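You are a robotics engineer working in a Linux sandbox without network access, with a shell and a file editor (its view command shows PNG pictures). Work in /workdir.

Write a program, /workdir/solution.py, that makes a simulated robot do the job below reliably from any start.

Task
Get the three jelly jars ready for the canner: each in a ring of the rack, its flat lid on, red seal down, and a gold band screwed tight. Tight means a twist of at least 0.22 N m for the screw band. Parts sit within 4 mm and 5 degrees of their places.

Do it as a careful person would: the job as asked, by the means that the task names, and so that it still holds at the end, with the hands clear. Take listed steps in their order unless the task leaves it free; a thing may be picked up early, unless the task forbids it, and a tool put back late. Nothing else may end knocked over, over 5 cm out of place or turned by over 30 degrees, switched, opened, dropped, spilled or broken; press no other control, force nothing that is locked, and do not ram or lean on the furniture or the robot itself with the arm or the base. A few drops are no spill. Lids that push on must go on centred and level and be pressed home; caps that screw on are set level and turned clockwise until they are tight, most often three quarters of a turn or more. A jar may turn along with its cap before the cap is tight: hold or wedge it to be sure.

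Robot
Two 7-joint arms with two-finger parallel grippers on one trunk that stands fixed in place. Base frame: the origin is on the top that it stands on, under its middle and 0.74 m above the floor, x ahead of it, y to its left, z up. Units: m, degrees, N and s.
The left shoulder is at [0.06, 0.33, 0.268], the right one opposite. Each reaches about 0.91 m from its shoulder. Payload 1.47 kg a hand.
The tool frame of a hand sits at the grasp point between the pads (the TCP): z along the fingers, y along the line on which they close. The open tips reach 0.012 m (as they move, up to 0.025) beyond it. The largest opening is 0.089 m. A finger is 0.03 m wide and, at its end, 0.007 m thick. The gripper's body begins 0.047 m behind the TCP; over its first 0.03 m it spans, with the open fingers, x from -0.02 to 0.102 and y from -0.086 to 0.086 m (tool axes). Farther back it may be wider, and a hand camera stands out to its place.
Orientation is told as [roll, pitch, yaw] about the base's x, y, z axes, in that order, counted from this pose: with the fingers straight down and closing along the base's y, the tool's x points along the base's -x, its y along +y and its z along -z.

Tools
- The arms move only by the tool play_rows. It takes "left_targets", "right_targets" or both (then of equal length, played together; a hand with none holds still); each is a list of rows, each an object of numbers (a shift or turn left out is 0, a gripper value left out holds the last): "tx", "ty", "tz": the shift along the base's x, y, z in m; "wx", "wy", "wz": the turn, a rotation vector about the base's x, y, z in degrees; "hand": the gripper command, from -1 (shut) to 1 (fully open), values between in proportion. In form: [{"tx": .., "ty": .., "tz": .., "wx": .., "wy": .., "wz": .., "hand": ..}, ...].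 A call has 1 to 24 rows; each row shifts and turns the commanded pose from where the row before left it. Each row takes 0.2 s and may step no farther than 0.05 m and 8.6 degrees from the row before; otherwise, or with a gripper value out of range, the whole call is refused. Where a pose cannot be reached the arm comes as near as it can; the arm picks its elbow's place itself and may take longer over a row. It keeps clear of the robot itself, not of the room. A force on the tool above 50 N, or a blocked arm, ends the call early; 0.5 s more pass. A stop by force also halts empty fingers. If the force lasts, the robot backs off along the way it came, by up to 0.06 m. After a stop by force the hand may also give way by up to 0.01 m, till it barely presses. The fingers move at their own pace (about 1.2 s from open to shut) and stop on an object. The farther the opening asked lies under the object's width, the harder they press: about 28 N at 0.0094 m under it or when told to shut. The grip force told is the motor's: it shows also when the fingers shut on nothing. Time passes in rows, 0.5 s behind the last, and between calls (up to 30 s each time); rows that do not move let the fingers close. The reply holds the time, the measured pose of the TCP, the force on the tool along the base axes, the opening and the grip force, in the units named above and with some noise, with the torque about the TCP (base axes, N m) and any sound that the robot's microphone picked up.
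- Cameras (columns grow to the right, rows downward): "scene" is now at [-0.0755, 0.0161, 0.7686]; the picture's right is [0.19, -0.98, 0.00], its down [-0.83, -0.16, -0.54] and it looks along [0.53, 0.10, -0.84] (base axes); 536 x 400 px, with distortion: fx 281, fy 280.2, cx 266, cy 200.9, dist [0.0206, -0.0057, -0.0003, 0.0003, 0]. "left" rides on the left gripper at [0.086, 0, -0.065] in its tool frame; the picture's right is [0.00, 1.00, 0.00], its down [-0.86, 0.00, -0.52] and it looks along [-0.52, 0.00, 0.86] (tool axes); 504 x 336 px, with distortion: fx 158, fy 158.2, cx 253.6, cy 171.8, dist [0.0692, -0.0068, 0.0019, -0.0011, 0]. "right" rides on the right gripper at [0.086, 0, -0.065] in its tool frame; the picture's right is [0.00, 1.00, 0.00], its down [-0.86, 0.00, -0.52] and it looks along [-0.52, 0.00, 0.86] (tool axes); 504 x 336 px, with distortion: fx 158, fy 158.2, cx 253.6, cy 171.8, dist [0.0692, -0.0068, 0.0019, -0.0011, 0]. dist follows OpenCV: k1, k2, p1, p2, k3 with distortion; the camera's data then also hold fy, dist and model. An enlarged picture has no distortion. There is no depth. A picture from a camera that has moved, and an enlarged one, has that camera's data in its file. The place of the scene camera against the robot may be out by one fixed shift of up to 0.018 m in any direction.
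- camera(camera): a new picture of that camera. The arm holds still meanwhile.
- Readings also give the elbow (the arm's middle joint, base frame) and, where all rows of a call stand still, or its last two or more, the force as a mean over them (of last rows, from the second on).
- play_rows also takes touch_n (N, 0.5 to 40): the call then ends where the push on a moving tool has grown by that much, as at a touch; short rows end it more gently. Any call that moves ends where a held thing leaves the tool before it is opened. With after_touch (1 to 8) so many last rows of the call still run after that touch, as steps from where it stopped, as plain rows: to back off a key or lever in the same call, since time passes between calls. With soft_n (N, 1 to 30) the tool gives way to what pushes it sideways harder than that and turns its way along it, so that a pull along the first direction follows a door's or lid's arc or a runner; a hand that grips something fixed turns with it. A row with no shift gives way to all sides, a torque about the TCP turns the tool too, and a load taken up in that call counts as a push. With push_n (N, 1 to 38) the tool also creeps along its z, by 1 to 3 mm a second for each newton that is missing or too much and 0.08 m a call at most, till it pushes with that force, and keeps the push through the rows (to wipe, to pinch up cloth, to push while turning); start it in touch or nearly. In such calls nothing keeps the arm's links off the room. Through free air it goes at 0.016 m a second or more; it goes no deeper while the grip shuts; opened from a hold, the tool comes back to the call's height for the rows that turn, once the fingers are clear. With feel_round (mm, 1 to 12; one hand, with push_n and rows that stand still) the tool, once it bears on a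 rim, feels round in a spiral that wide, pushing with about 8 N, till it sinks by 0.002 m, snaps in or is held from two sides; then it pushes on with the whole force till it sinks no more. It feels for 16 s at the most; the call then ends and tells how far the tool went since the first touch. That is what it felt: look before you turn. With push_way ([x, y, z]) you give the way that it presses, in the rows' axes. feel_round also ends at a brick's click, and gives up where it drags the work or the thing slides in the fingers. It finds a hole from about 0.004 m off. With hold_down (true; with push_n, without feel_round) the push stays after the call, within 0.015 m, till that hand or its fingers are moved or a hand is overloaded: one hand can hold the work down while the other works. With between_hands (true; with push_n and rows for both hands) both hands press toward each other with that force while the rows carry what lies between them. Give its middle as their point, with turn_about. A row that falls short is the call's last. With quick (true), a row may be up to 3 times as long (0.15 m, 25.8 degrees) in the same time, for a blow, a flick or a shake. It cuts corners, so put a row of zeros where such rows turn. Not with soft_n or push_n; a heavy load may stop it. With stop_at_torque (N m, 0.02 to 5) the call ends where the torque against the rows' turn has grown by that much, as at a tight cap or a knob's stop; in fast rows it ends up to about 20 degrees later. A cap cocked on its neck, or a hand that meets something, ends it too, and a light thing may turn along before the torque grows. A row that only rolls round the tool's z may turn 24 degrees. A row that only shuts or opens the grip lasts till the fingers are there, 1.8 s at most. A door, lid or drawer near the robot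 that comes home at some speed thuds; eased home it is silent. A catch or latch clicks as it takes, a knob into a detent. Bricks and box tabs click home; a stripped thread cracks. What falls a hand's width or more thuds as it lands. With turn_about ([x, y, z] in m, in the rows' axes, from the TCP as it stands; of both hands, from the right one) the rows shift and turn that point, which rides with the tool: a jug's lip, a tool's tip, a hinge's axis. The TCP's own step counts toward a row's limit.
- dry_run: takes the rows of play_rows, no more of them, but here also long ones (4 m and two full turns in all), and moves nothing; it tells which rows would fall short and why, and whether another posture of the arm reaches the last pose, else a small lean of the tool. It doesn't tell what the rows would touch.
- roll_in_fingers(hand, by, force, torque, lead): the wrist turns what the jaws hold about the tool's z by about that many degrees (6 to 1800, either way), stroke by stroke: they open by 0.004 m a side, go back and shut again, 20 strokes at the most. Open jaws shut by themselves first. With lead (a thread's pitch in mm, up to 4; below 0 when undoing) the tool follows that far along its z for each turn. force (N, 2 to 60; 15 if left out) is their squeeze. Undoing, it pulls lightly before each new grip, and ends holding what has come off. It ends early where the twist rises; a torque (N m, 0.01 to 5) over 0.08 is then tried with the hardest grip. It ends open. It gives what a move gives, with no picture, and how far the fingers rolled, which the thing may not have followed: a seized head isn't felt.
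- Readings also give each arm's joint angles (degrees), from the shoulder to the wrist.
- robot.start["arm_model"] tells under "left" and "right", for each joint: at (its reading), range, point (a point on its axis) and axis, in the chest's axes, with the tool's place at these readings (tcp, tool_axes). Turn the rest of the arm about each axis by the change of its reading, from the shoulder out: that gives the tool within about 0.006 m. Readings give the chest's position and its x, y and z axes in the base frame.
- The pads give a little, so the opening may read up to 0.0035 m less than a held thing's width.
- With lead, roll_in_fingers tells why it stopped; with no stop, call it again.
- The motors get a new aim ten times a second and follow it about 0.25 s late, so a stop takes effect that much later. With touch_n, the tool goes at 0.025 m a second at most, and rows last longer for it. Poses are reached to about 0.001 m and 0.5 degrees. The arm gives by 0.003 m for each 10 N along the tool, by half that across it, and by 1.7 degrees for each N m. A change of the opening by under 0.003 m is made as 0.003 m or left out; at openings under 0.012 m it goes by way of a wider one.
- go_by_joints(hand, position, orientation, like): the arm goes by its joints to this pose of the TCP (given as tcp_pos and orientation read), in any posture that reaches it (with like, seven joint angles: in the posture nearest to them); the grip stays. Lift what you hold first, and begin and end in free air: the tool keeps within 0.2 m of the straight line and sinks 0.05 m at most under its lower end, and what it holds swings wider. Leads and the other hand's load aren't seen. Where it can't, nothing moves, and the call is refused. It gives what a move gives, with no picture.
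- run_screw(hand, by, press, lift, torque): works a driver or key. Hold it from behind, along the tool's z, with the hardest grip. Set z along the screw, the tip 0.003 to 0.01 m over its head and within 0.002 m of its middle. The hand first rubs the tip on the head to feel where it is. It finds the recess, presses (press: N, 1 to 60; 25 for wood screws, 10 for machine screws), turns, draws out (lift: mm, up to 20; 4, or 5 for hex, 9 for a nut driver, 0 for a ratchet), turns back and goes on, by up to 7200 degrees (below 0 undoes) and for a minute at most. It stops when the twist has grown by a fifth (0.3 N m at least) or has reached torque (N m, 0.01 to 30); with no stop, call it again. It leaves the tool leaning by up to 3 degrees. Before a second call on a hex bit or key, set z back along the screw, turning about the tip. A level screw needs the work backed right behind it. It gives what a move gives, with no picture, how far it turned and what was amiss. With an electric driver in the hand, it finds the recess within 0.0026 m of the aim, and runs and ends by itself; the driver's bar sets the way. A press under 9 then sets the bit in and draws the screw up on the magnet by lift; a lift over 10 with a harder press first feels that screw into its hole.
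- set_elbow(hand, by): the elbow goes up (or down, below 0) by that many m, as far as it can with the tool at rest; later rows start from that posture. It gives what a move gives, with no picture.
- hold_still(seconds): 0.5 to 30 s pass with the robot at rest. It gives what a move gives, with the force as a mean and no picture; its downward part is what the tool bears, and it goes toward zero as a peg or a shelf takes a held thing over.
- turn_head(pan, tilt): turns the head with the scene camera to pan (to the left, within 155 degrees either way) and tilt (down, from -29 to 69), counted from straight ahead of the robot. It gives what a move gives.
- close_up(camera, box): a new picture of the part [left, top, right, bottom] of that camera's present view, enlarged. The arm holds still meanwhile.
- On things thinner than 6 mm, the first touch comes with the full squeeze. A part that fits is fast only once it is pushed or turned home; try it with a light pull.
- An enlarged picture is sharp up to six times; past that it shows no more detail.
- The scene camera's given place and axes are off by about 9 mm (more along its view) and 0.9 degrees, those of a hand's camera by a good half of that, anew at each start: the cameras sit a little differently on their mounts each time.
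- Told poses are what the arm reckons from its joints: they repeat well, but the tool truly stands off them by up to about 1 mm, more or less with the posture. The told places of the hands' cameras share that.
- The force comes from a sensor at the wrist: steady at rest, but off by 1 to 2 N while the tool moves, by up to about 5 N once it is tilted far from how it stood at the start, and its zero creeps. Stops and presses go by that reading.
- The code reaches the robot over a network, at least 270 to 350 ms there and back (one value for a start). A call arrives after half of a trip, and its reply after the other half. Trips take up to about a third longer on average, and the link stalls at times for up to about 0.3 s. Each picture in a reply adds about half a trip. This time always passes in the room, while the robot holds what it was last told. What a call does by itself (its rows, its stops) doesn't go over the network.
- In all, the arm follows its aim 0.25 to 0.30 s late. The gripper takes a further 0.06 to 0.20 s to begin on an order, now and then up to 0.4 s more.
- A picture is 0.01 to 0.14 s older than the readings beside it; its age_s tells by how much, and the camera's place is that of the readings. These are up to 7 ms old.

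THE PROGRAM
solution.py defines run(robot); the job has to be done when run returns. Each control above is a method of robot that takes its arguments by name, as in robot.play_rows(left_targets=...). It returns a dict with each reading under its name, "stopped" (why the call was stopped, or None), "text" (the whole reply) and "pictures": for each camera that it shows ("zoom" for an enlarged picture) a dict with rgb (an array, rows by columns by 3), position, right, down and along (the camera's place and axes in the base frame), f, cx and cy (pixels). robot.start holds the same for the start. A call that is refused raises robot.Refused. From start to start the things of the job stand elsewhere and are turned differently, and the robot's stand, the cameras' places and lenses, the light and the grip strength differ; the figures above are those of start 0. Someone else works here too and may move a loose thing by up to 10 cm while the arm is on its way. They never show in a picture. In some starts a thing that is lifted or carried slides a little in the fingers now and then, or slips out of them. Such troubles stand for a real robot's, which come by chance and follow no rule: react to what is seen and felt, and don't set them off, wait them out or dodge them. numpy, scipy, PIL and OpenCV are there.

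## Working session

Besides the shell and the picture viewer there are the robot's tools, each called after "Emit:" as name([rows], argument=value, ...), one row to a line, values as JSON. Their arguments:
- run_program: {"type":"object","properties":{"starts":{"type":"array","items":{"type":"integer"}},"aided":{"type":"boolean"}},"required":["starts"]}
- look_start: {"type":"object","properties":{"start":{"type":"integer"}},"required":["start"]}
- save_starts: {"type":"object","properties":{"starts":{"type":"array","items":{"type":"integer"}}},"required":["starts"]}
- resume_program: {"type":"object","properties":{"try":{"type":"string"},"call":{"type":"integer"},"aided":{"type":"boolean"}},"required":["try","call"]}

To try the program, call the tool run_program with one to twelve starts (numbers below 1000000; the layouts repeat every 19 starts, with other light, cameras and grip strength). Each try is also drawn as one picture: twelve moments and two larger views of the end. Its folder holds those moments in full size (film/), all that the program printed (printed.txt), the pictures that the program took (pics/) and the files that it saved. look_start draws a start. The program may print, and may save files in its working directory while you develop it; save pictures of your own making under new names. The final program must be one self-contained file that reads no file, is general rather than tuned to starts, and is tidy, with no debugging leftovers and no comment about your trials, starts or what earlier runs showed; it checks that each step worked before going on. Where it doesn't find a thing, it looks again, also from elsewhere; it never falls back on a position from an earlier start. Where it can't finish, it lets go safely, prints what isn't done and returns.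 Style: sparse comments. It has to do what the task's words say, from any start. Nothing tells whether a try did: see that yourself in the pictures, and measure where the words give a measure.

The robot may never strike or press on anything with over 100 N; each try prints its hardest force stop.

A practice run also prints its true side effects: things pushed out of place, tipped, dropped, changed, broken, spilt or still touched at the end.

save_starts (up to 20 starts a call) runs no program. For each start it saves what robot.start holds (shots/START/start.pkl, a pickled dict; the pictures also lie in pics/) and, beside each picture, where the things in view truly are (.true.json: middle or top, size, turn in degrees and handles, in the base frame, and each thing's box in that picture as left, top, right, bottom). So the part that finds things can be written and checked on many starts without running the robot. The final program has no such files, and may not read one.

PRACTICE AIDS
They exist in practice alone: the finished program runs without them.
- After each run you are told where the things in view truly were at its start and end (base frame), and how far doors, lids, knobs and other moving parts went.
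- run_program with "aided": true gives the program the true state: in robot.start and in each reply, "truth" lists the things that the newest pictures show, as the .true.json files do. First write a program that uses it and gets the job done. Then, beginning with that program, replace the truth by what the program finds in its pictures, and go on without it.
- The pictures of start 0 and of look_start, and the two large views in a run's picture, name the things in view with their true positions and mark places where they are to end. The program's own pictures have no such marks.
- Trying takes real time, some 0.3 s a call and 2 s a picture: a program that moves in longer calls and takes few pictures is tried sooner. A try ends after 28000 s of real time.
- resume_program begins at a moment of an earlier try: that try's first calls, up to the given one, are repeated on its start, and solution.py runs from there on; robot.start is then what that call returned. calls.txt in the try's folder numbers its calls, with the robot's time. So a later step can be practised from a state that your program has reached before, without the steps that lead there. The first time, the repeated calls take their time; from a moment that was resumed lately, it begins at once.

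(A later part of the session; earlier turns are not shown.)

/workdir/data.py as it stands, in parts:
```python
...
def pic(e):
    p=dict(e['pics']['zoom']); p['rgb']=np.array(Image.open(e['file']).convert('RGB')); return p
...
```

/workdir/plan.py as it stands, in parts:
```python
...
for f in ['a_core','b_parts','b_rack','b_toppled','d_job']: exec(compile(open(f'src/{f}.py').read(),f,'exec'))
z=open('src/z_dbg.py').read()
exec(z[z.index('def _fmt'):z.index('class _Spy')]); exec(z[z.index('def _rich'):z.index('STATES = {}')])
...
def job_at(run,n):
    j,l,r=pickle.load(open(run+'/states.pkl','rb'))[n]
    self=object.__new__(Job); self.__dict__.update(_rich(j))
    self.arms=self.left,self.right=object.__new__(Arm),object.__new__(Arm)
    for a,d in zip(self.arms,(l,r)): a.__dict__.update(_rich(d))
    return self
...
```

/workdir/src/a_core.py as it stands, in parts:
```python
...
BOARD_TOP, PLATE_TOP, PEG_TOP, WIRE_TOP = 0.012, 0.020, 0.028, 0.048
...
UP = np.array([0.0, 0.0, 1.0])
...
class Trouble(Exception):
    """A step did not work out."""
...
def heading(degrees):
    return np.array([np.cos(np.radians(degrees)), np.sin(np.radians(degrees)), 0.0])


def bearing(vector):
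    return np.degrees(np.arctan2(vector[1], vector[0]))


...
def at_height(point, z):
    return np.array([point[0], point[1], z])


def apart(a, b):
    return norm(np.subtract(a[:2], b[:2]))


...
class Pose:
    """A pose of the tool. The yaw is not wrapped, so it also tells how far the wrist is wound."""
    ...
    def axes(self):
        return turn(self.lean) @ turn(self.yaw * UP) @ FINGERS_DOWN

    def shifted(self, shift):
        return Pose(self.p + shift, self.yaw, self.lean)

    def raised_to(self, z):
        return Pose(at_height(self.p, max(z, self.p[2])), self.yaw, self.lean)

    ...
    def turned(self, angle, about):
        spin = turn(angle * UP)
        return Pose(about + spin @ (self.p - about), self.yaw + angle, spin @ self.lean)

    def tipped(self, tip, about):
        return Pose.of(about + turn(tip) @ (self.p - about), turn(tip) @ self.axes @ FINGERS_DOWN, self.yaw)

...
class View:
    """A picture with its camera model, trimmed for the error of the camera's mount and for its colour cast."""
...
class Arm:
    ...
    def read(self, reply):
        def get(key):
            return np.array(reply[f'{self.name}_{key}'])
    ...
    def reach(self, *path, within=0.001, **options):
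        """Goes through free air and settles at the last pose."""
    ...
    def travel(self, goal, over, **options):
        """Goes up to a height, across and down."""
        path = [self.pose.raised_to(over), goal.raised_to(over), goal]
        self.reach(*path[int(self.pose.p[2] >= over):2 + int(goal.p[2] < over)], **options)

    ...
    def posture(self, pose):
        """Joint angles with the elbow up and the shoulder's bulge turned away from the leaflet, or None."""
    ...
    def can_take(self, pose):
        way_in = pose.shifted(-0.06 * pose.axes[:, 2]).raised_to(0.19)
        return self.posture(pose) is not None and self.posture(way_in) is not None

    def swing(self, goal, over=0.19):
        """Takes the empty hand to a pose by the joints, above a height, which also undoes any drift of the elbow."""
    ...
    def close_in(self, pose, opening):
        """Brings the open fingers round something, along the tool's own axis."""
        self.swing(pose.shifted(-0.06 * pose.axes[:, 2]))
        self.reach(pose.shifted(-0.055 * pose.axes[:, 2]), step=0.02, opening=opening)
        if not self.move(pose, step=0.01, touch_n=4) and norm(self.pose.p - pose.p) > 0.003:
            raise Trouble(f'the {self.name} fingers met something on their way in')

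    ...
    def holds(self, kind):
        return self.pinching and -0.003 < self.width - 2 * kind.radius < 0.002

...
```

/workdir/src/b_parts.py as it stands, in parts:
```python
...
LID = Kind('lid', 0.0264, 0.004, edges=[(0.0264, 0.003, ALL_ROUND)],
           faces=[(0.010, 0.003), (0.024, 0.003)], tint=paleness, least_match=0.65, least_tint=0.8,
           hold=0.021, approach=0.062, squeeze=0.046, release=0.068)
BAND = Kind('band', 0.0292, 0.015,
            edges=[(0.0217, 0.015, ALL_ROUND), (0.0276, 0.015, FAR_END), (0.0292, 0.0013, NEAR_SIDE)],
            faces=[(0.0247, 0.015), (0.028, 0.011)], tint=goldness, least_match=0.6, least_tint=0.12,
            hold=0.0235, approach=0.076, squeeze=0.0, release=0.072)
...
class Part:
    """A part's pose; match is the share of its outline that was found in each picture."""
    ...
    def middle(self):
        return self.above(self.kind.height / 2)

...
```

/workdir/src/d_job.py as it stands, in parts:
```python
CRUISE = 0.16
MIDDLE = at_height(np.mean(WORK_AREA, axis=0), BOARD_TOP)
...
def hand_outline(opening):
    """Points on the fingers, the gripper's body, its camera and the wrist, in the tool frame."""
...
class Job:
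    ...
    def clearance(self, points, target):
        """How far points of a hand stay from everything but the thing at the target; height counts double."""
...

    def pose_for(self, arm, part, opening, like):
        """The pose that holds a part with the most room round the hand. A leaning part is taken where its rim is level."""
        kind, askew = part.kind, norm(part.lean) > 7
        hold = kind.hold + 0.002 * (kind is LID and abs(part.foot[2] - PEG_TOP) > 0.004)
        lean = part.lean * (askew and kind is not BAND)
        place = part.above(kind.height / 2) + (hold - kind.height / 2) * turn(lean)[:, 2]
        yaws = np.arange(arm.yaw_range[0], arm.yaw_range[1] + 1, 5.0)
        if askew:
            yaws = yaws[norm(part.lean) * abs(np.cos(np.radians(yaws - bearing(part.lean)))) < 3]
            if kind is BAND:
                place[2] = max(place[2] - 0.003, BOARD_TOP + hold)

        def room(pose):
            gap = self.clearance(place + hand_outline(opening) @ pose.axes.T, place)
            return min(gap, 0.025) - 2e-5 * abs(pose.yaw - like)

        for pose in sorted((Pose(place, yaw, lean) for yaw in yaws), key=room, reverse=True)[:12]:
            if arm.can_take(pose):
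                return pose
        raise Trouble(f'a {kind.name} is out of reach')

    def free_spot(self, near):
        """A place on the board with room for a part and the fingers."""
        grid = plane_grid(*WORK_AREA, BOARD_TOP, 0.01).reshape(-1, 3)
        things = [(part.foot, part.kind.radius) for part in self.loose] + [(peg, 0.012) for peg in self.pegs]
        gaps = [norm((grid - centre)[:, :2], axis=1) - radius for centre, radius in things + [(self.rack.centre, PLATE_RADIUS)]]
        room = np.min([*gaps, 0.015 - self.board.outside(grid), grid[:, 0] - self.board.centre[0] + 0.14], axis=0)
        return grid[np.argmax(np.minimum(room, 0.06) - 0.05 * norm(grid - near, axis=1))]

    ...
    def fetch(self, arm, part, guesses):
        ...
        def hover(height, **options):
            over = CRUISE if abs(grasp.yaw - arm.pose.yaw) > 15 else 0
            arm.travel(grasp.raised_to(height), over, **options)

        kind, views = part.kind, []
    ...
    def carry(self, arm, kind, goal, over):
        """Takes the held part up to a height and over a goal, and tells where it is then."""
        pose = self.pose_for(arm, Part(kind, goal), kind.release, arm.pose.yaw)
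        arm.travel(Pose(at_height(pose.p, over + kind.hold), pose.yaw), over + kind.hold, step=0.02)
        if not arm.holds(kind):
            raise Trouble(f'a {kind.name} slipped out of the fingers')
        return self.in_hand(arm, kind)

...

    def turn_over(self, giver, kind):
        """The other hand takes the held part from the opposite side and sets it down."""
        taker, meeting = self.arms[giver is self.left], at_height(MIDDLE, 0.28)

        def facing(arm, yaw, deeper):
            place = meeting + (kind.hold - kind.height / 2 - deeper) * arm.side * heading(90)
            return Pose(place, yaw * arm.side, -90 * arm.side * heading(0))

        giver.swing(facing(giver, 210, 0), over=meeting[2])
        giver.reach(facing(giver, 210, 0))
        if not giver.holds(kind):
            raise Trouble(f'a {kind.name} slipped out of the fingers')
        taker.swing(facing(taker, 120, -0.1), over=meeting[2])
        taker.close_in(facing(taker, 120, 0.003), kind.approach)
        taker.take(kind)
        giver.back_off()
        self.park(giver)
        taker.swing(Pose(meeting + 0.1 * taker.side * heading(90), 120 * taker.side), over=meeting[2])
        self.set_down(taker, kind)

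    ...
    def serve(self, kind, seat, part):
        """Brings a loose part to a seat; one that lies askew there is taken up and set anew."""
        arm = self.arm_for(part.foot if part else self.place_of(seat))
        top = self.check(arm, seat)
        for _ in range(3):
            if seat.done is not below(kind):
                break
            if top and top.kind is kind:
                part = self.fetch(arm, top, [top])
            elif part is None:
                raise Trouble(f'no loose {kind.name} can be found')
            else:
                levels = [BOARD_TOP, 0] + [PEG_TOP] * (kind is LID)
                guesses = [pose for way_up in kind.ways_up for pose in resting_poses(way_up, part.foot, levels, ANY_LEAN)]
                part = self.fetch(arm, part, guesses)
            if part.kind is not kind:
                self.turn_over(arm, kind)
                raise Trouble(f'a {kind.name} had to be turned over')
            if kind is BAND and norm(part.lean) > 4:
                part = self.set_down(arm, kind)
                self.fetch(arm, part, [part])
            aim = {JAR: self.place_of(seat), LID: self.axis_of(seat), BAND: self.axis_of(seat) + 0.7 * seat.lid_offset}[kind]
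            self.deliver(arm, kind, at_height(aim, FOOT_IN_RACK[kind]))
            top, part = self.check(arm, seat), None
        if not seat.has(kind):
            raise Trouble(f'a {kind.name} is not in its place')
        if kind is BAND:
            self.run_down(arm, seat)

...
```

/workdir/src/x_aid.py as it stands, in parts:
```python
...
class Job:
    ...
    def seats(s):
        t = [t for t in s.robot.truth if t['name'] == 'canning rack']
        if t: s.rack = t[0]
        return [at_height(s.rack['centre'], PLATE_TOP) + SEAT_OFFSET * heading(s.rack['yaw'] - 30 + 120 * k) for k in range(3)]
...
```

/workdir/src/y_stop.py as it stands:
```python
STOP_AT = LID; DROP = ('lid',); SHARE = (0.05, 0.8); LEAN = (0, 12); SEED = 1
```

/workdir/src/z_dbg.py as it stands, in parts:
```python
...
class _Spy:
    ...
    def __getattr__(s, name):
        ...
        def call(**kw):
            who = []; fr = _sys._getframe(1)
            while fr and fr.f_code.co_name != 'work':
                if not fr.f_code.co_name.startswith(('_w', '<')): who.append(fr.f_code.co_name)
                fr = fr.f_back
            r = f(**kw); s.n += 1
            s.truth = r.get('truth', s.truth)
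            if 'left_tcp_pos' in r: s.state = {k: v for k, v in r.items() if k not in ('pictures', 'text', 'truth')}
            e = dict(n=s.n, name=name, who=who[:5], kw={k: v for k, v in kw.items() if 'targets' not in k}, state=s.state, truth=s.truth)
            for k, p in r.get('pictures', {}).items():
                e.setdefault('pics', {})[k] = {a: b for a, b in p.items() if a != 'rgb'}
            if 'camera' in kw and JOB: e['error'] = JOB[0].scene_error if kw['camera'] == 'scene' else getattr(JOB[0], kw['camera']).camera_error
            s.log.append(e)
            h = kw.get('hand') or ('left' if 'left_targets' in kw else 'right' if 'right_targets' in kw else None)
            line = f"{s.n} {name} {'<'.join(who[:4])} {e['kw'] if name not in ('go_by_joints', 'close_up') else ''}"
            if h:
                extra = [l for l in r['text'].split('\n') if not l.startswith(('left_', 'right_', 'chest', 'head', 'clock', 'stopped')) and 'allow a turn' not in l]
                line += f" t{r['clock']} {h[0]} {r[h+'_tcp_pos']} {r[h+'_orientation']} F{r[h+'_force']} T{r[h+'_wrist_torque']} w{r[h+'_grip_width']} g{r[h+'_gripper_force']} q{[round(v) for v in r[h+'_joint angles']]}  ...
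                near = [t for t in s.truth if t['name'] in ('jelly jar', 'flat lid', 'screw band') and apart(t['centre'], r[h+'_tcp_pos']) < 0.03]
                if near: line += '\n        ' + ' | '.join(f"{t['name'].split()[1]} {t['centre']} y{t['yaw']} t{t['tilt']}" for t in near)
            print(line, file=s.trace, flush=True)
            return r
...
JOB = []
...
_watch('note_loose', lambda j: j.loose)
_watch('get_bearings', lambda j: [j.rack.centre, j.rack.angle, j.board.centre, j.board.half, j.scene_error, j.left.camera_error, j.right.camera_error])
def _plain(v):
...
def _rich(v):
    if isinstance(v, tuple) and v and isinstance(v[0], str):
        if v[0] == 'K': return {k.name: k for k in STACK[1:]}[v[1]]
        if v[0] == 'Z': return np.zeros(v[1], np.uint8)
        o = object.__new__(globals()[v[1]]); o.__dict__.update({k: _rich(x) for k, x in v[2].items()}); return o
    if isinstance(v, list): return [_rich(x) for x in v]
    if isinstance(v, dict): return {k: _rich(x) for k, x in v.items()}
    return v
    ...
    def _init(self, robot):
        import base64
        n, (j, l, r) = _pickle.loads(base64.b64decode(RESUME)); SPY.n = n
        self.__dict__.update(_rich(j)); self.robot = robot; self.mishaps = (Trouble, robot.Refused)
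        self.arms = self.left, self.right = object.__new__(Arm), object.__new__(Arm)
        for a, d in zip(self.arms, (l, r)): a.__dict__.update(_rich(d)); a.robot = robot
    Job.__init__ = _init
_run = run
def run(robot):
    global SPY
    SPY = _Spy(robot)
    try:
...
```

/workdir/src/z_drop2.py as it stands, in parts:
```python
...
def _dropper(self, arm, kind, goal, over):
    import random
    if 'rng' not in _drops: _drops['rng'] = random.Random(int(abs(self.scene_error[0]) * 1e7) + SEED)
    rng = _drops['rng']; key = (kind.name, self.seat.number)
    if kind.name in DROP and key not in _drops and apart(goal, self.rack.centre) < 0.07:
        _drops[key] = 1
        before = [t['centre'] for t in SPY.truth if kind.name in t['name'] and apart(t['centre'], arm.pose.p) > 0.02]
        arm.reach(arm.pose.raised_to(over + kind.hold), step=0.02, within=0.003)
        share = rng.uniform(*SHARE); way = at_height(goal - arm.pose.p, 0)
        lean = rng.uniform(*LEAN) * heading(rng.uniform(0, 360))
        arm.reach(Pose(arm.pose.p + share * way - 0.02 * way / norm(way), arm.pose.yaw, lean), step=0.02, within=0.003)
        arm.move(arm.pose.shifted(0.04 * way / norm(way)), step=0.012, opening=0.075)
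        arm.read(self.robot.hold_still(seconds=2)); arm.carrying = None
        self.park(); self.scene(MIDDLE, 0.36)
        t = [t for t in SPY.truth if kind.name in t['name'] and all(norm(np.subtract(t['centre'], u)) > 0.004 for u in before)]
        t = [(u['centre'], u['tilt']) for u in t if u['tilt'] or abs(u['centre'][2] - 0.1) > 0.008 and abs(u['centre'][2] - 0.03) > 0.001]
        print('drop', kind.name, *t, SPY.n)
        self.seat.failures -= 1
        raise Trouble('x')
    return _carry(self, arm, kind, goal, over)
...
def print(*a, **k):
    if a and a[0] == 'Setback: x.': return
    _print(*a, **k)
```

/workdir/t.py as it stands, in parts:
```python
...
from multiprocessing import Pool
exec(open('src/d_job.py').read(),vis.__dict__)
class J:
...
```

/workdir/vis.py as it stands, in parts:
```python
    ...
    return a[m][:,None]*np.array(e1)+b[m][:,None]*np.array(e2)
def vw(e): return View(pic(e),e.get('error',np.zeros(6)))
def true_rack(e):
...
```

```bash
cd /workdir; python3 - <<'E'
def sub(path, *pairs):
    s=open(path).read()
    for a,b in pairs:
        assert s.count(a)==1,(path,a,s.count(a))
        s=s.replace(a,b)
    open(path,'w').write(s)
s=open('src/d_job.py').read()
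a=s.index('    def pose_for'); b=s.index('    def free_spot')
sub('src/d_job.py',(s[a:b],'''    def pose_for(self, arm, part, opening, like):
        """The pose that holds a part with the most room round the hand. A leaning part is taken where its rim is level."""
        kind, tilt = part.kind, norm(part.lean)
        hold = kind.hold + 0.002 * (kind is LID and abs(part.foot[2] - PEG_TOP) > 0.004)
        place = part.middle + (hold - kind.height / 2) * UP
        yaws = np.arange(arm.yaw_range[0], arm.yaw_range[1] + 1, 5.0)
        ways = [(0, 0)] + [(-0.009, 0), (0.009, 0)] * (kind in LID.ways_up)
        if tilt > 7:
            yaws = yaws[tilt * abs(np.cos(np.radians(yaws - bearing(part.lean)))) < 3]
            place[2] = max(place[2] - 0.003, hold + BOARD_TOP * (part.middle[2] > BOARD_TOP))
        elif kind is LID.upside_down:
            # Its rim lies flat on the board, where only the corners of the fingers get hold of it.
            ways = [(-0.0125, 20), (0.0125, -20)]

        def option(yaw, off_centre, slant):
            pose = Pose(place + off_centre * heading(yaw), yaw).tipped(slant * heading(yaw + 90), part.foot)
            room = self.clearance(pose.p + hand_outline(opening) @ pose.axes.T, place)
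            return (room > 0.001 and not off_centre, min(room, 0.025) - 2e-5 * abs(yaw - like)), pose

        options = sorted((option(yaw, *way) for yaw in yaws for way in ways), key=lambda option: option[0], reverse=True)
        for _, pose in options[:20]:
            if arm.can_take(pose):
                return pose
        raise Trouble(f'a {kind.name} is out of reach')

'''),
('''            over = CRUISE if abs(grasp.yaw - arm.pose.yaw) > 15 else 0
            arm.travel(grasp.raised_to(height), over, **options)
''','''            if abs(grasp.yaw - arm.pose.yaw) + norm(grasp.lean - arm.pose.lean) > 15:
                arm.travel(grasp.raised_to(CRUISE), CRUISE, within=0.005)
            arm.reach(grasp.raised_to(height), touch_n=8, **options)
'''),
('''        pose = self.pose_for(arm, Part(kind, goal), kind.release, arm.pose.yaw)
        arm.travel(Pose(at_height(pose.p, over + kind.hold), pose.yaw), over + kind.hold, step=0.02)
''','''        yaw = self.pose_for(arm, Part(kind, goal), kind.release, arm.pose.yaw).yaw
        arm.travel(Pose(at_height(goal, over + kind.hold), yaw), over + kind.hold, step=0.02)
'''),
(s[s.index('    def turn_over'):s.index('        if not giver.holds(kind)')],'''    def turn_over(self, giver, part, kind):
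        """The other hand takes the held part from the opposite side and sets it down."""
        taker, meeting = self.arms[giver is self.left], at_height(MIDDLE, 0.28)

        def facing(arm, pose, yaw):
            """A hand's pose at the meeting, from its pose on a level part whose middle is at the origin."""
            origin = np.zeros(3)
            return pose.turned(yaw * arm.side - pose.yaw, origin).tipped(-90 * arm.side * heading(0), origin).shifted(meeting)

        offer = facing(giver, giver.pose.tipped(-part.lean, part.middle).shifted(-part.middle), 210)
        grasp = facing(taker, Pose((kind.hold - kind.height / 2 - 0.004) * UP, 0), 120)
        giver.swing(offer, over=meeting[2])
        giver.reach(offer)
'''),
('''        taker.swing(facing(taker, 120, -0.1), over=meeting[2])
        taker.close_in(facing(taker, 120, 0.003), kind.approach)
''','''        taker.swing(grasp.shifted(-0.1 * grasp.axes[:, 2]), over=meeting[2])
        taker.close_in(grasp, kind.release)
'''),
("                self.turn_over(arm, kind)\n","                self.turn_over(arm, part, kind)\n"),
("            if kind is BAND and norm(part.lean) > 4:\n","            if norm(part.lean) > 4 or apart(arm.pose.p, part.middle) > 0.006:\n"),
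)
sub('src/z_dbg.py',
("e['error'] = JOB[0].scene_error if kw['camera'] == 'scene' else getattr(JOB[0], kw['camera']).camera_error","e['trim'] = JOB[0].head_trim if kw['camera'] == 'scene' else getattr(JOB[0], kw['camera']).trim"),
("j.scene_error, j.left.camera_error, j.right.camera_error","j.head_trim, j.left.trim, j.right.trim"),
("        for a, d in zip(self.arms, (l, r)): a.__dict__.update(_rich(d)); a.robot = robot\n","        for a, d in zip(self.arms, (l, r)):\n            a.__dict__.update(_rich(d)); a.robot = robot\n            if 'camera_error' in d: a.trim = (a.camera_error,)\n        if 'scene_error' in j: self.head_trim = (self.scene_error,)\n        self.seat = self.seats[0]\n"),
)
for f in ('src/z_drop2.py','src/z_drop.py','src/z_flip.py','src/z_stats.py'):
    s=open(f).read().replace('self.scene_error[0]','self.head_trim[0][0]'); open(f,'w').write(s)
sub('vis.py',("def vw(e): return View(pic(e),e.get('error',np.zeros(6)))","def vw(e): return View(pic(e),*e['trim']) if 'trim' in e else View(pic(e),e.get('error',np.zeros(6)))"))
E
cat > /tmp/q.py <<'E'
exec(open('/workdir/plan.py').read())
j=job_at('runs/032_start35',219)
meeting=at_height(MIDDLE,0.28); o=np.zeros(3)
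for arm in j.arms:
  for yaw in (180,195,210,225,240):
    row=[]
    for sl in (-36,-20,0,20,36):
        p=Pose(0.019*UP,0).tipped(sl*heading(90),o)
        p=p.turned(yaw*arm.side-p.yaw,o).tipped(-90*arm.side*heading(0),o).shifted(meeting)
        q=arm.posture(p); row.append(None if q is None else q.round().astype(int).tolist()[4:])
    print(arm.name,yaw,row)
E
python3 /tmp/q.py
```

```text
left 180 [[89, 134, -48], [88, 114, -49], [96, 88, -51], [117, 64, -60], [146, 51, -74]]
left 195 [[97, 142, -36], [93, 119, -37], [96, 88, -36], [113, 56, -41], [140, 36, -54]]
left 210 [[101, 143, -24], [97, 123, -24], [96, 88, -21], [106, 52, -20], [125, 27, -26]]
left 225 [[106, 145, -12], [101, 125, -11], [96, 88, -6], [98, 50, 1], [102, 24, 8]]
left 240 [[114, 147, 2], [105, 125, 2], [96, 88, 9], [90, 52, 21], [79, 30, 39]]
right 180 [[91, 126, -45], [92, 107, -47], [103, 83, -51], [127, 62, -62], [156, 51, -77]]
right 195 [[99, 133, -33], [96, 112, -35], [103, 83, -36], [123, 54, -43], [151, 36, -58]]
right 210 [[106, 138, -21], [101, 116, -22], [103, 83, -21], [116, 49, -23], [136, 25, -31]]
right 225 [[112, 140, -9], [105, 117, -10], [103, 83, -6], [107, 48, -1], [112, 22, 4]]
right 240 [[118, 140, 3], [109, 117, 3], [103, 83, 9], [98, 49, 20], [87, 27, 38]]
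```

```bash
cd /workdir; python3 resume.py runs/032_start35 219; ./build.sh a_core.py b_parts.py b_rack.py b_toppled.py d_job.py y_stop.py y_res.py z_dbg.py z_stop.py; for s in 36 37 38 40; do echo $s; grep "STEP" runs/032_start$s/trace.txt | sed 's/   # STEP at call //; s/, False//g' | tr '\n' ' ' | cut -c1-700; echo; done
```

```text
36
0 [(None), (None), (None)] 46 [('jar'), (None), (None)] 71 [('jar'), ('jar'), (None)] 88 [('jar'), ('jar'), (None)] 113 [('jar'), ('jar'), ('jar')] 138 [('jar'), ('jar'), ('jar')] 149 [('jar'), ('jar'), ('jar')] 177 [('jar'), ('jar'), ('lid')] 201 [('jar'), ('jar'), ('lid')] 228 [('jar'), ('lid'), ('lid')] 241 [('jar'), ('lid'), ('lid')] 254 [('jar'), ('lid'), ('lid')] 267 [('jar'), ('lid'), ('lid')] 280 [('jar'), ('lid'), ('lid')] 293 [('jar'), ('lid'), ('lid')] 

37
0 [(None), (None), (None)] 49 [('jar'), (None), (None)] 73 [('jar'), ('jar'), (None)] 97 [('jar'), ('jar'), ('jar')] 110 [('jar'), ('jar'), ('jar')] 123 [('jar'), ('jar'), ('jar')] 148 [('jar'), ('jar'), ('jar')] 159 [('jar'), ('jar'), ('jar')] 172 [('jar'), ('jar'), ('jar')] 

38
0 [(None), (None), (None)] 46 [(None), ('jar'), (None)] 70 [(None), ('jar'), ('jar')] 95 [('jar'), ('jar'), ('jar')] 119 [('jar'), ('jar'), ('jar')] 136 [('jar'), ('jar'), ('jar')] 163 [('lid'), ('jar'), ('jar')] 187 [('lid'), ('jar'), ('jar')] 212 [('lid'), ('jar'), ('lid')] 231 [('lid'), ('jar'), ('lid')] 250 [('lid'), ('jar'), ('lid')] 269 [('lid'), ('jar'), ('lid')] 288 [('lid'), ('jar'), ('lid')] 307 [('lid'), ('jar'), ('lid')] 

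40
0 [(None), (None), (None)] 35 [(None), (None), (None)] 59 [(None), ('jar'), (None)] 76 [(None), ('jar'), (None)] 103 [(None), ('jar'), ('jar')] 120 [(None), ('jar'), ('jar')] 145 [('jar'), ('jar'), ('jar')] 169 [('jar'), ('jar'), ('jar')] 186 [('jar'), ('jar'), ('jar')] 214 [('lid'), ('jar'), ('jar')] 238 [('lid'), ('jar'), ('jar')] 253 [('lid'), ('jar'), ('jar')] 283 [('lid'), ('jar'), ('lid')] 300 [('lid'), ('jar'), ('lid')] 317 [('lid'), ('jar'), ('lid')] 334 [('lid'), ('jar'), ('lid')] 351 [('lid'), ('jar'), ('lid')] 368 [('lid'), ('jar'), ('lid')] 
```

Emit:
resume_program(try="032_start35", call=219, aided=true)

```text
start 35: the program ran to its end; ended at 560 s after 72 calls; force stops 0; side effects: none; picture: runs/037_start35/film.png
truly, at the start (base frame, m): jelly jar middle [0.432, -0.249, 0.052], turned -25.0 degrees; flat lid middle [0.485, 0.175, 0.03], turned 90.0 degrees; jelly jar middle [0.284, -0.267, 0.052], turned 148.0 degrees; flat lid middle [0.485, 0.243, 0.03], turned 90.0 degrees; jelly jar middle [0.476, -0.137, 0.052], turned -157.0 degrees; flat lid middle [0.485, 0.311, 0.03], turned 90.0 degrees; screw band middle [0.579, 0.095, 0.02], turned -125.0 degrees; screw band middle [0.342, 0.301, 0.02], turned 63.0 degrees; screw band middle [0.451, 0.407, 0.008], turned -35.0 degrees; canning rack middle [0.4, 0.025, 0.03], turned 90.0 degrees; parts board middle [0.43, 0.025, 0.014], turned 90.0 degrees; leaflet middle [0.165, 0.014, 0.133], turned 90.0 degrees
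truly, at the end (base frame, m): jelly jar middle [0.348, 0.024, 0.06], turned -25.0 degrees; flat lid middle [0.427, 0.071, 0.1], turned -114.0 degrees; jelly jar middle [0.426, -0.023, 0.06], turned 85.0 degrees; flat lid middle [0.426, -0.023, 0.1], turned -35.0 degrees; jelly jar middle [0.427, 0.071, 0.06], turned -157.0 degrees; flat lid middle [0.349, 0.025, 0.1], turned 40.0 degrees; screw band middle [0.579, 0.095, 0.02], turned -126.0 degrees; screw band middle [0.342, 0.301, 0.02], turned 63.0 degrees; screw band middle [0.451, 0.407, 0.008], turned -35.0 degrees; canning rack middle [0.4, 0.025, 0.03], turned 90.0 degrees; parts board middle [0.43, 0.025, 0.014], turned 90.0 degrees; leaflet middle [0.165, 0.014, 0.133], turned 90.0 degrees
Setback: a lid had to be turned over.
```

```bash
cd /workdir; ./build.sh a_core.py b_parts.py b_rack.py b_toppled.py d_job.py y_stop.py z_dbg.py z_stop.py z_drop2.py
```

```text
(no output)
```

Emit:
run_program(starts=[36,37,40,41,42,43], aided=true)

```text
start 36: the program ran to its end; ended at 679 s after 344 calls; force stops 0; side effects: none; picture: runs/038_start36/film.png
truly, at the start (base frame, m): jelly jar middle [0.402, -0.165, 0.052], turned 166.0 degrees; flat lid middle [0.485, 0.175, 0.03], turned 90.0 degrees; jelly jar middle [0.355, -0.261, 0.052], turned 137.0 degrees; flat lid middle [0.485, 0.243, 0.03], turned 90.0 degrees; jelly jar middle [0.515, -0.191, 0.052], turned -62.0 degrees; flat lid middle [0.485, 0.311, 0.03], turned 90.0 degrees; screw band middle [0.549, 0.064, 0.02], turned 44.0 degrees; screw band middle [0.397, 0.271, 0.02], turned 57.0 degrees; screw band middle [0.386, 0.367, 0.016], turned -149.0 degrees; canning rack middle [0.4, 0.025, 0.03], turned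 90.0 degrees; leaflet middle [0.164, 0.033, 0.133], turned 91.0 degrees; parts board middle [0.43, 0.025, 0.014], turned 90.0 degrees
truly, at the end (base frame, m): jelly jar middle [0.427, 0.071, 0.06], turned 166.0 degrees; flat lid middle [0.428, 0.071, 0.1], turned -130.0 degrees; jelly jar middle [0.428, -0.021, 0.06], turned 137.0 degrees; flat lid middle [0.427, -0.021, 0.1], turned -39.0 degrees; jelly jar middle [0.347, 0.025, 0.06], turned -62.0 degrees; flat lid middle [0.347, 0.025, 0.1], turned 18.0 degrees; screw band middle [0.55, 0.064, 0.02], turned 45.0 degrees; screw band middle [0.397, 0.271, 0.02], turned 57.0 degrees; screw band middle [0.386, 0.367, 0.016], turned -149.0 degrees; canning rack middle [0.4, 0.025, 0.03], turned 90.0 degrees; parts board middle [0.43, 0.025, 0.014], turned 90.0 degrees; leaflet middle [0.164, 0.033, 0.133], turned 91.0 degrees
Setback: the right arm was stopped: stopped in row 5 (right hand): the held thing left the tool; the commanded pose is now the measured one.
drop lid ([0.492, 0.074, 0.019], 169) 137
drop lid ([0.403, 0.144, 0.014], 0) 188
Setback: a lid had to be turned over.
drop lid ([0.462, -0.067, 0.017], 8) 300

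start 37: the program ran to its end; ended at 683 s after 355 calls; force stops 0; side effects: none; picture: runs/038_start37/film.png
truly, at the start (base frame, m): jelly jar middle [0.36, -0.135, 0.052], turned 78.0 degrees; flat lid middle [0.485, 0.175, 0.03], turned 90.0 degrees; jelly jar middle [0.337, -0.243, 0.052], turned -60.0 degrees; flat lid middle [0.485, 0.243, 0.03], turned 90.0 degrees; jelly jar middle [0.496, -0.232, 0.052], turned 2.0 degrees; flat lid middle [0.485, 0.311, 0.03], turned 90.0 degrees; screw band middle [0.556, 0.184, 0.02], turned 5.0 degrees; screw band middle [0.504, 0.393, 0.008], turned -59.0 degrees; screw band middle [0.286, 0.288, 0.02], turned 87.0 degrees; canning rack middle [0.4, 0.025, 0.03], turned 90.0 degrees; parts board middle [0.43, 0.025, 0.014], turned 90.0 degrees; leaflet middle [0.17, 0.025, 0.133], turned 90.0 degrees
truly, at the end (base frame, m): jelly jar middle [0.428, 0.072, 0.06], turned 78.0 degrees; flat lid middle [0.472, -0.107, 0.014], turned -70.0 degrees; jelly jar middle [0.348, 0.025, 0.06], turned -60.0 degrees; flat lid middle [0.427, -0.021, 0.1], turned -10.0 degrees; jelly jar middle [0.427, -0.021, 0.06], turned -78.0 degrees; flat lid middle [0.348, 0.025, 0.1], turned 162.0 degrees; screw band middle [0.556, 0.184, 0.02], turned 5.0 degrees; screw band middle [0.504, 0.393, 0.008], turned -59.0 degrees; screw band middle [0.286, 0.288, 0.02], turned 87.0 degrees; canning rack middle [0.4, 0.025, 0.03], turned 90.0 degrees; parts board middle [0.43, 0.025, 0.014], turned 90.0 degrees; leaflet middle [0.17, 0.025, 0.133], turned 90.0 degrees
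drop lid ([0.521, 0.022, 0.014], 180) 120
Setback: the fingers missed a lid.
drop lid ([0.434, 0.168, 0.014], 0) 163
Setback: the fingers missed a lid.
Setback: the fingers missed a lid.
Setback: the fingers missed a lid.
Setback: the fingers missed a lid.
Setback: a lid had to be turned over.
Setback: the fingers missed a lid.
GIVE UP

start 40: the program ran to its end; ended at 719 s after 366 calls; force stops 0; side effects: none; picture: runs/038_start40/film.png
truly, at the start (base frame, m): jelly jar middle [0.398, -0.183, 0.052], turned 170.0 degrees; flat lid middle [0.485, 0.175, 0.03], turned 90.0 degrees; jelly jar middle [0.511, -0.129, 0.052], turned 91.0 degrees; flat lid middle [0.485, 0.243, 0.03], turned 90.0 degrees; jelly jar middle [0.453, -0.294, 0.052], turned -129.0 degrees; flat lid middle [0.485, 0.311, 0.03], turned 90.0 degrees; screw band middle [0.542, 0.025, 0.02], turned 166.0 degrees; screw band middle [0.405, 0.279, 0.02], turned -145.0 degrees; screw band middle [0.405, 0.377, 0.014], turned 46.0 degrees; canning rack middle [0.4, 0.025, 0.03], turned 90.0 degrees; parts board middle [0.43, 0.025, 0.014], turned 90.0 degrees; leaflet middle [0.163, 0.037, 0.133], turned 91.0 degrees
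truly, at the end (base frame, m): jelly jar middle [0.347, 0.026, 0.06], turned 170.0 degrees; flat lid middle [0.479, 0.023, 0.022], turned -24.0 degrees; jelly jar middle [0.426, 0.074, 0.06], turned 98.0 degrees; flat lid middle [0.427, -0.019, 0.1], turned 91.0 degrees; jelly jar middle [0.427, -0.019, 0.06], turned 152.0 degrees; flat lid middle [0.346, 0.025, 0.1], turned 78.0 degrees; screw band middle [0.542, 0.025, 0.02], turned 166.0 degrees; screw band middle [0.405, 0.279, 0.02], turned -145.0 degrees; screw band middle [0.405, 0.377, 0.014], turned 46.0 degrees; parts board middle [0.43, 0.025, 0.014], turned 90.0 degrees; canning rack middle [0.4, 0.027, 0.03], turned 90.0 degrees; leaflet middle [0.163, 0.037, 0.133], turned 91.0 degrees
drop lid ([0.48, 0.021, 0.022], 180) 135
Setback: the left arm was stopped: stopped in row 3 (left hand): the force on the tool changed by as much as was asked; the commanded pose now lies on the row's line, as far along as the tool got.
drop lid ([0.471, 0.283, 0.02], 19) 202
Setback: the fingers met something beside a lid.
Setback: the fingers met something beside a lid.
Setback: the fingers met something beside a lid.
Setback: the fingers met something beside a lid.
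Setback: the fingers met something beside a lid.
Setback: the fingers met something beside a lid.
GIVE UP

start 41: the program ran to its end; ended at 634 s after 321 calls; force stops 0; side effects: none; picture: runs/038_start41/film.png
truly, at the start (base frame, m): jelly jar middle [0.36, -0.135, 0.052], turned 78.0 degrees; flat lid middle [0.485, 0.175, 0.03], turned 90.0 degrees; jelly jar middle [0.291, -0.252, 0.052], turned 115.0 degrees; flat lid middle [0.485, 0.243, 0.03], turned 90.0 degrees; jelly jar middle [0.455, -0.231, 0.052], turned -51.0 degrees; flat lid middle [0.485, 0.311, 0.03], turned 90.0 degrees; screw band middle [0.585, 0.038, 0.018], turned 111.0 degrees; screw band middle [0.385, 0.243, 0.02], turned 90.0 degrees; screw band middle [0.396, 0.373, 0.015], turned 27.0 degrees; canning rack middle [0.4, 0.025, 0.03], turned 90.0 degrees; parts board middle [0.43, 0.025, 0.014], turned 90.0 degrees; leaflet middle [0.159, 0.039, 0.133], turned 89.0 degrees
truly, at the end (base frame, m): jelly jar middle [0.427, 0.071, 0.06], turned 77.0 degrees; flat lid middle [0.482, 0.013, 0.022], turned -35.0 degrees; jelly jar middle [0.427, -0.023, 0.06], turned 48.0 degrees; flat lid middle [0.361, -0.037, 0.022], turned 166.0 degrees; jelly jar middle [0.348, 0.026, 0.06], turned -52.0 degrees; flat lid middle [0.348, 0.026, 0.1], turned -2.0 degrees; screw band middle [0.585, 0.038, 0.018], turned 111.0 degrees; screw band middle [0.385, 0.243, 0.02], turned 90.0 degrees; screw band middle [0.396, 0.373, 0.015], turned 27.0 degrees; canning rack middle [0.4, 0.024, 0.03], turned 89.0 degrees; parts board middle [0.43, 0.025, 0.014], turned 90.0 degrees; leaflet middle [0.159, 0.039, 0.133], turned 89.0 degrees
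drop lid ([0.482, 0.015, 0.022], 0) 122
drop lid ([0.4, 0.125, 0.02], 16) 173
Setback: the left arm was stopped: stopped in row 3 (left hand): the force on the tool changed by as much as was asked; the commanded pose now lies on the row's line, as far along as the tool got.
Setback: the right arm was stopped: stopped in row 2 (right hand): the force on the tool changed by as much as was asked; the commanded pose now lies on the row's line, as far along as the tool got.
Setback: the right arm was stopped: stopped in row 2 (right hand): the force on the tool changed by as much as was asked; the commanded pose now lies on the row's line, as far along as the tool got.
Setback: the right arm was stopped: stopped in row 2 (right hand): the force on the tool changed by as much as was asked; the commanded pose now lies on the row's line, as far along as the tool got.
Setback: the right arm was stopped: stopped in row 2 (right hand): the force on the tool changed by as much as was asked; the commanded pose now lies on the row's line, as far along as the tool got.
Setback: the right arm was stopped: stopped in row 2 (right hand): the force on the tool changed by as much as was asked; the commanded pose now lies on the row's line, as far along as the tool got.
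GIVE UP

start 42: the program ran to its end; ended at 584 s after 291 calls; force stops 0; side effects: none; picture: runs/038_start42/film.png
truly, at the start (base frame, m): jelly jar middle [0.47, -0.255, 0.052], turned 9.0 degrees; flat lid middle [0.485, 0.175, 0.03], turned 90.0 degrees; jelly jar middle [0.38, -0.111, 0.052], turned -5.0 degrees; flat lid middle [0.485, 0.243, 0.03], turned 90.0 degrees; jelly jar middle [0.532, -0.121, 0.052], turned -108.0 degrees; flat lid middle [0.485, 0.311, 0.03], turned 90.0 degrees; screw band middle [0.569, 0.039, 0.02], turned -77.0 degrees; screw band middle [0.341, 0.267, 0.02], turned 46.0 degrees; screw band middle [0.342, 0.383, 0.014], turned 35.0 degrees; canning rack middle [0.4, 0.025, 0.03], turned 90.0 degrees; parts board middle [0.43, 0.025, 0.014], turned 90.0 degrees; leaflet middle [0.162, 0.034, 0.133], turned 90.0 degrees
truly, at the end (base frame, m): jelly jar middle [0.428, -0.022, 0.06], turned 88.0 degrees; flat lid middle [0.429, 0.071, 0.1], turned -23.0 degrees; jelly jar middle [0.428, 0.071, 0.06], turned -5.0 degrees; flat lid middle [0.428, -0.022, 0.1], turned 119.0 degrees; jelly jar middle [0.348, 0.025, 0.06], turned -108.0 degrees; flat lid middle [0.349, 0.025, 0.1], turned 72.0 degrees; screw band middle [0.569, 0.039, 0.02], turned -77.0 degrees; screw band middle [0.341, 0.267, 0.02], turned 46.0 degrees; screw band middle [0.342, 0.383, 0.014], turned 35.0 degrees; canning rack middle [0.4, 0.025, 0.03], turned 90.0 degrees; parts board middle [0.43, 0.025, 0.014], turned 90.0 degrees; leaflet middle [0.162, 0.034, 0.133], turned 90.0 degrees
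drop lid ([0.503, 0.049, 0.019], 13) 121
drop lid ([0.447, 0.243, 0.014], 0) 172
Setback: the fingers missed a lid.
drop lid ([0.523, -0.04, 0.014], 0) 263

start 43: the program ran to its end; ended at 516 s after 271 calls; force stops 0; side effects: none; picture: runs/038_start43/film.png
truly, at the start (base frame, m): jelly jar middle [0.353, -0.124, 0.052], turned -65.0 degrees; flat lid middle [0.485, 0.175, 0.03], turned 90.0 degrees; jelly jar middle [0.312, -0.262, 0.052], turned 141.0 degrees; flat lid middle [0.485, 0.243, 0.03], turned 90.0 degrees; jelly jar middle [0.45, -0.218, 0.052], turned -169.0 degrees; flat lid middle [0.485, 0.311, 0.03], turned 90.0 degrees; screw band middle [0.585, 0.115, 0.018], turned 45.0 degrees; screw band middle [0.296, 0.296, 0.02], turned -75.0 degrees; screw band middle [0.396, 0.349, 0.02], turned -129.0 degrees; canning rack middle [0.4, 0.025, 0.03], turned 90.0 degrees; leaflet middle [0.167, 0.019, 0.133], turned 91.0 degrees; parts board middle [0.43, 0.025, 0.014], turned 90.0 degrees
truly, at the end (base frame, m): jelly jar middle [0.427, 0.072, 0.06], turned -66.0 degrees; flat lid middle [0.426, -0.022, 0.1], turned 172.0 degrees; jelly jar middle [0.348, 0.025, 0.06], turned -164.0 degrees; flat lid middle [0.348, 0.025, 0.1], turned -177.0 degrees; jelly jar middle [0.426, -0.022, 0.06], turned 122.0 degrees; flat lid middle [0.426, 0.072, 0.1], turned 143.0 degrees; screw band middle [0.588, 0.115, 0.017], turned 47.0 degrees; screw band middle [0.296, 0.296, 0.02], turned -75.0 degrees; screw band middle [0.396, 0.349, 0.02], turned -129.0 degrees; canning rack middle [0.4, 0.025, 0.03], turned 90.0 degrees; parts board middle [0.43, 0.025, 0.014], turned 90.0 degrees; leaflet middle [0.167, 0.019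, 0.133], turned 91.0 degrees
Setback: a jar is no longer where it was seen.
drop lid ([0.533, 0.144, 0.014], 0) 134
drop lid ([0.457, 0.211, 0.014], 0) 183
drop lid ([0.453, 0.18, 0.02], 19) 233
```

```bash
cd /workdir; cat > ft.sh <<'E'
#!/bin/bash
# ft.sh run pattern nth before : the fetch lines before a trouble
n=$(grep -n "# fetch TROUBLE.*$2" $1/trace.txt | sed -n "${3:-1}p" | cut -d: -f1)
sed -n "$((n-${4:-16})),$((n))p" $1/trace.txt | grep -v "close_up\|go_by_j\|# park" | sed 's/ q\[[^]]*\]//; s/play_rows //; s/<serve[^ ]* / /; s/, /,/g; s/ T\[[^]]*\]//; s/stopped in row/STOP/; s/the force on.*/force/' | cut -c1-200
E
chmod +x ft.sh; ./ft.sh runs/038_start37 missed 1 18; echo; ./ft.sh runs/038_start37 missed 3 9; echo; ./ft.sh runs/038_start37 missed 6 18; echo; ./ft.sh runs/038_start42 missed 1 18
```

```text
130 move<reach<hover<fetch {'touch_n': 8} t239.7 l [0.5216,0.0208,0.1605] [-0.3,0.0,170.2] F[0.3,-0.4,-0.2] w0.0623 g0.2  
        lid [0.521,0.022,0.014] y31.0 t180
   # fits [<lid^ [522.1,21.6,11.1] lean[0.2,0.3] m0.92>]
   # pose_for left -> <pose [517.6,21.2,35.1] yaw185 lean[-2.0,20.0]>
132 move<reach<travel<hover {} t244.4 l [0.5179,0.0214,0.1602] [0.0,-20.0,-175.0] F[0.2,-0.6,0.1] w0.0623 g0.1  
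        lid [0.521,0.022,0.014] y31.0 t180
133 move<reach<hover<fetch {'touch_n': 8} t249.8 l [0.5172,0.0207,0.0549] [0.0,-20.0,-175.0] F[0.4,-0.4,0.2] w0.0623 g0.0  
        lid [0.521,0.022,0.014] y31.0 t180
   # fits [<lid^ [522.1,21.9,11.6] lean[0.7,-0.1] m0.80>]
   # pose_for left -> <pose [517.5,21.5,35.6] yaw185 lean[-2.0,20.0]>
135 move<fetch {'touch_n': 4} t252.5 l [0.5185,0.0209,0.0363] [0.0,-20.0,-175.0] F[0.2,-0.8,0.7] w0.0623 g0.0 STOP 4 (left hand): force
        lid [0.521,0.022,0.014] y31.0 t180
136 move<reach<fetch {} t253.9 l [0.5181,0.0212,0.0374] [0.0,-20.0,-175.0] F[0.4,-0.5,0.0] w0.0623 g0.0  
        lid [0.521,0.022,0.014] y31.0 t180
137 grip<take<fetch {} t255.8 l [0.5198,0.021,0.0409] [0.1,-19.5,-174.9] F[1.2,-0.1,4.8] w0.0423 g1.1  
        lid [0.521,0.021,0.014] y31.0 t180
   # fetch TROUBLE the fingers missed a lid

   # pose_for left -> <pose [517.9,19.9,35.7] yaw185 lean[-2.0,20.0]>
252 move<reach<travel<hover {} t472.0 l [0.5182,0.0194,0.1608] [0.0,-20.0,-174.7] F[0.5,-0.6,-0.1] w0.0621 g0.0  
        lid [0.521,0.02,0.014] y30.0 t180
253 move<reach<hover<fetch {'touch_n': 8} t477.5 l [0.5181,0.0204,0.0536] [-0.1,-20.0,-175.3] F[0.6,-0.6,0.2] w0.0621 g0.0  
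        lid [0.521,0.02,0.014] y30.0 t180
254 move<fetch {'touch_n': 4} t479.5 l [0.5186,0.0199,0.0365] [0.3,-19.9,-174.9] F[0.5,0.4,2.2] w0.0623 g0.9  
        lid [0.521,0.02,0.014] y30.0 t180
255 grip<take<fetch {} t481.5 l [0.5197,0.0189,0.0405] [0.1,-19.9,-174.8] F[0.5,-0.5,0.8] w0.0461 g0.1 STOP 1 (left hand): the held thing left the tool; the commanded pose is now the  
        lid [0.521,0.019,0.014] y30.0 t180
   # fetch TROUBLE the fingers missed a lid

        lid [0.47,-0.11,0.014] y-72.0 t0
347 move<reach<hover<fetch {'touch_n': 8} t663.1 r [0.4599,-0.108,0.1601] [-0.3,-0.2,129.7] F[0.0,0.2,0.3] w0.0621 g0.0  
        lid [0.47,-0.11,0.014] y-72.0 t0
   # fits [<lid [470.6,-111.9,13.4] lean[-0.5,-0.6] m0.94>]
   # pose_for right -> <pose [470.5,-111.8,36.4] yaw-205 lean[0.0,0.0]>
349 move<reach<travel<hover {} t668.2 r [0.4705,-0.113,0.16] [0.1,0.2,155.2] F[-0.1,0.5,0.1] w0.0621 g0.1  
        lid [0.47,-0.11,0.014] y-72.0 t0
350 move<reach<hover<fetch {'touch_n': 8} t673.5 r [0.4703,-0.1117,0.057] [0.4,-0.3,155.2] F[-0.1,0.1,0.3] w0.0621 g0.1  
        lid [0.47,-0.11,0.014] y-72.0 t0
   # fits [<lid [470.4,-111.7,12.8] lean[-0.2,-0.2] m0.93>]
   # pose_for right -> <pose [470.4,-111.7,35.8] yaw-205 lean[0.0,0.0]>
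352 move<fetch {'touch_n': 4} t676.2 r [0.47,-0.1115,0.0365] [0.1,0.2,154.7] F[-0.2,0.2,0.3] w0.0621 g0.0  
        lid [0.47,-0.11,0.014] y-72.0 t0
353 grip<take<fetch {} t678.2 r [0.4712,-0.1108,0.0385] [-0.4,-0.1,154.8] F[-0.4,0.1,4.7] w0.0461 g0.2  
        lid [0.472,-0.107,0.014] y-71.0 t0
   # fetch TROUBLE the fingers missed a lid

230 move<reach<swing<fetch {} t462.7 l [0.5293,-0.0599,0.1895] [-0.1,0.1,119.8] F[0.1,-0.2,-0.1] w0.0683 g0.1  
        lid [0.53,-0.059,0.014] y47.0 t0
        lid [0.53,-0.059,0.014] y47.0 t0
232 move<reach<hover<fetch {'touch_n': 8} t466.6 l [0.5296,-0.0604,0.16] [-0.1,0.0,120.2] F[0.1,-0.1,0.0] w0.0623 g0.0  
        lid [0.53,-0.059,0.014] y47.0 t0
   # fits [<lid [529.8,-60.2,13.8] lean[-0.1,-0.7] m0.96>]
   # pose_for left -> <pose [529.8,-60.2,36.8] yaw120 lean[0.0,0.0]>
234 move<reach<hover<fetch {'touch_n': 8} t472.7 l [0.5302,-0.0597,0.0575] [0.4,-0.1,120.2] F[0.0,-0.1,0.1] w0.0623 g0.0  
        lid [0.53,-0.059,0.014] y47.0 t0
   # fits [<lid [529.5,-59.8,12.2] lean[0.2,-0.1] m0.92>]
   # pose_for left -> <pose [529.5,-59.8,35.2] yaw120 lean[0.0,0.0]>
236 move<fetch {'touch_n': 4} t475.6 l [0.5297,-0.0599,0.0358] [-0.2,0.1,119.7] F[0.0,-0.2,0.2] w0.0623 g0.0  
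        lid [0.53,-0.059,0.014] y47.0 t0
237 grip<take<fetch {} t477.7 l [0.5314,-0.0603,0.0384] [-0.6,0.4,119.7] F[0.3,-0.3,1.0] w0.0444 g0.0 STOP 1 (left hand): the held thing left the tool; the commanded pose is now the  
        lid [0.534,-0.058,0.021] y50.0 t20
   # fetch TROUBLE the fingers missed a lid
```

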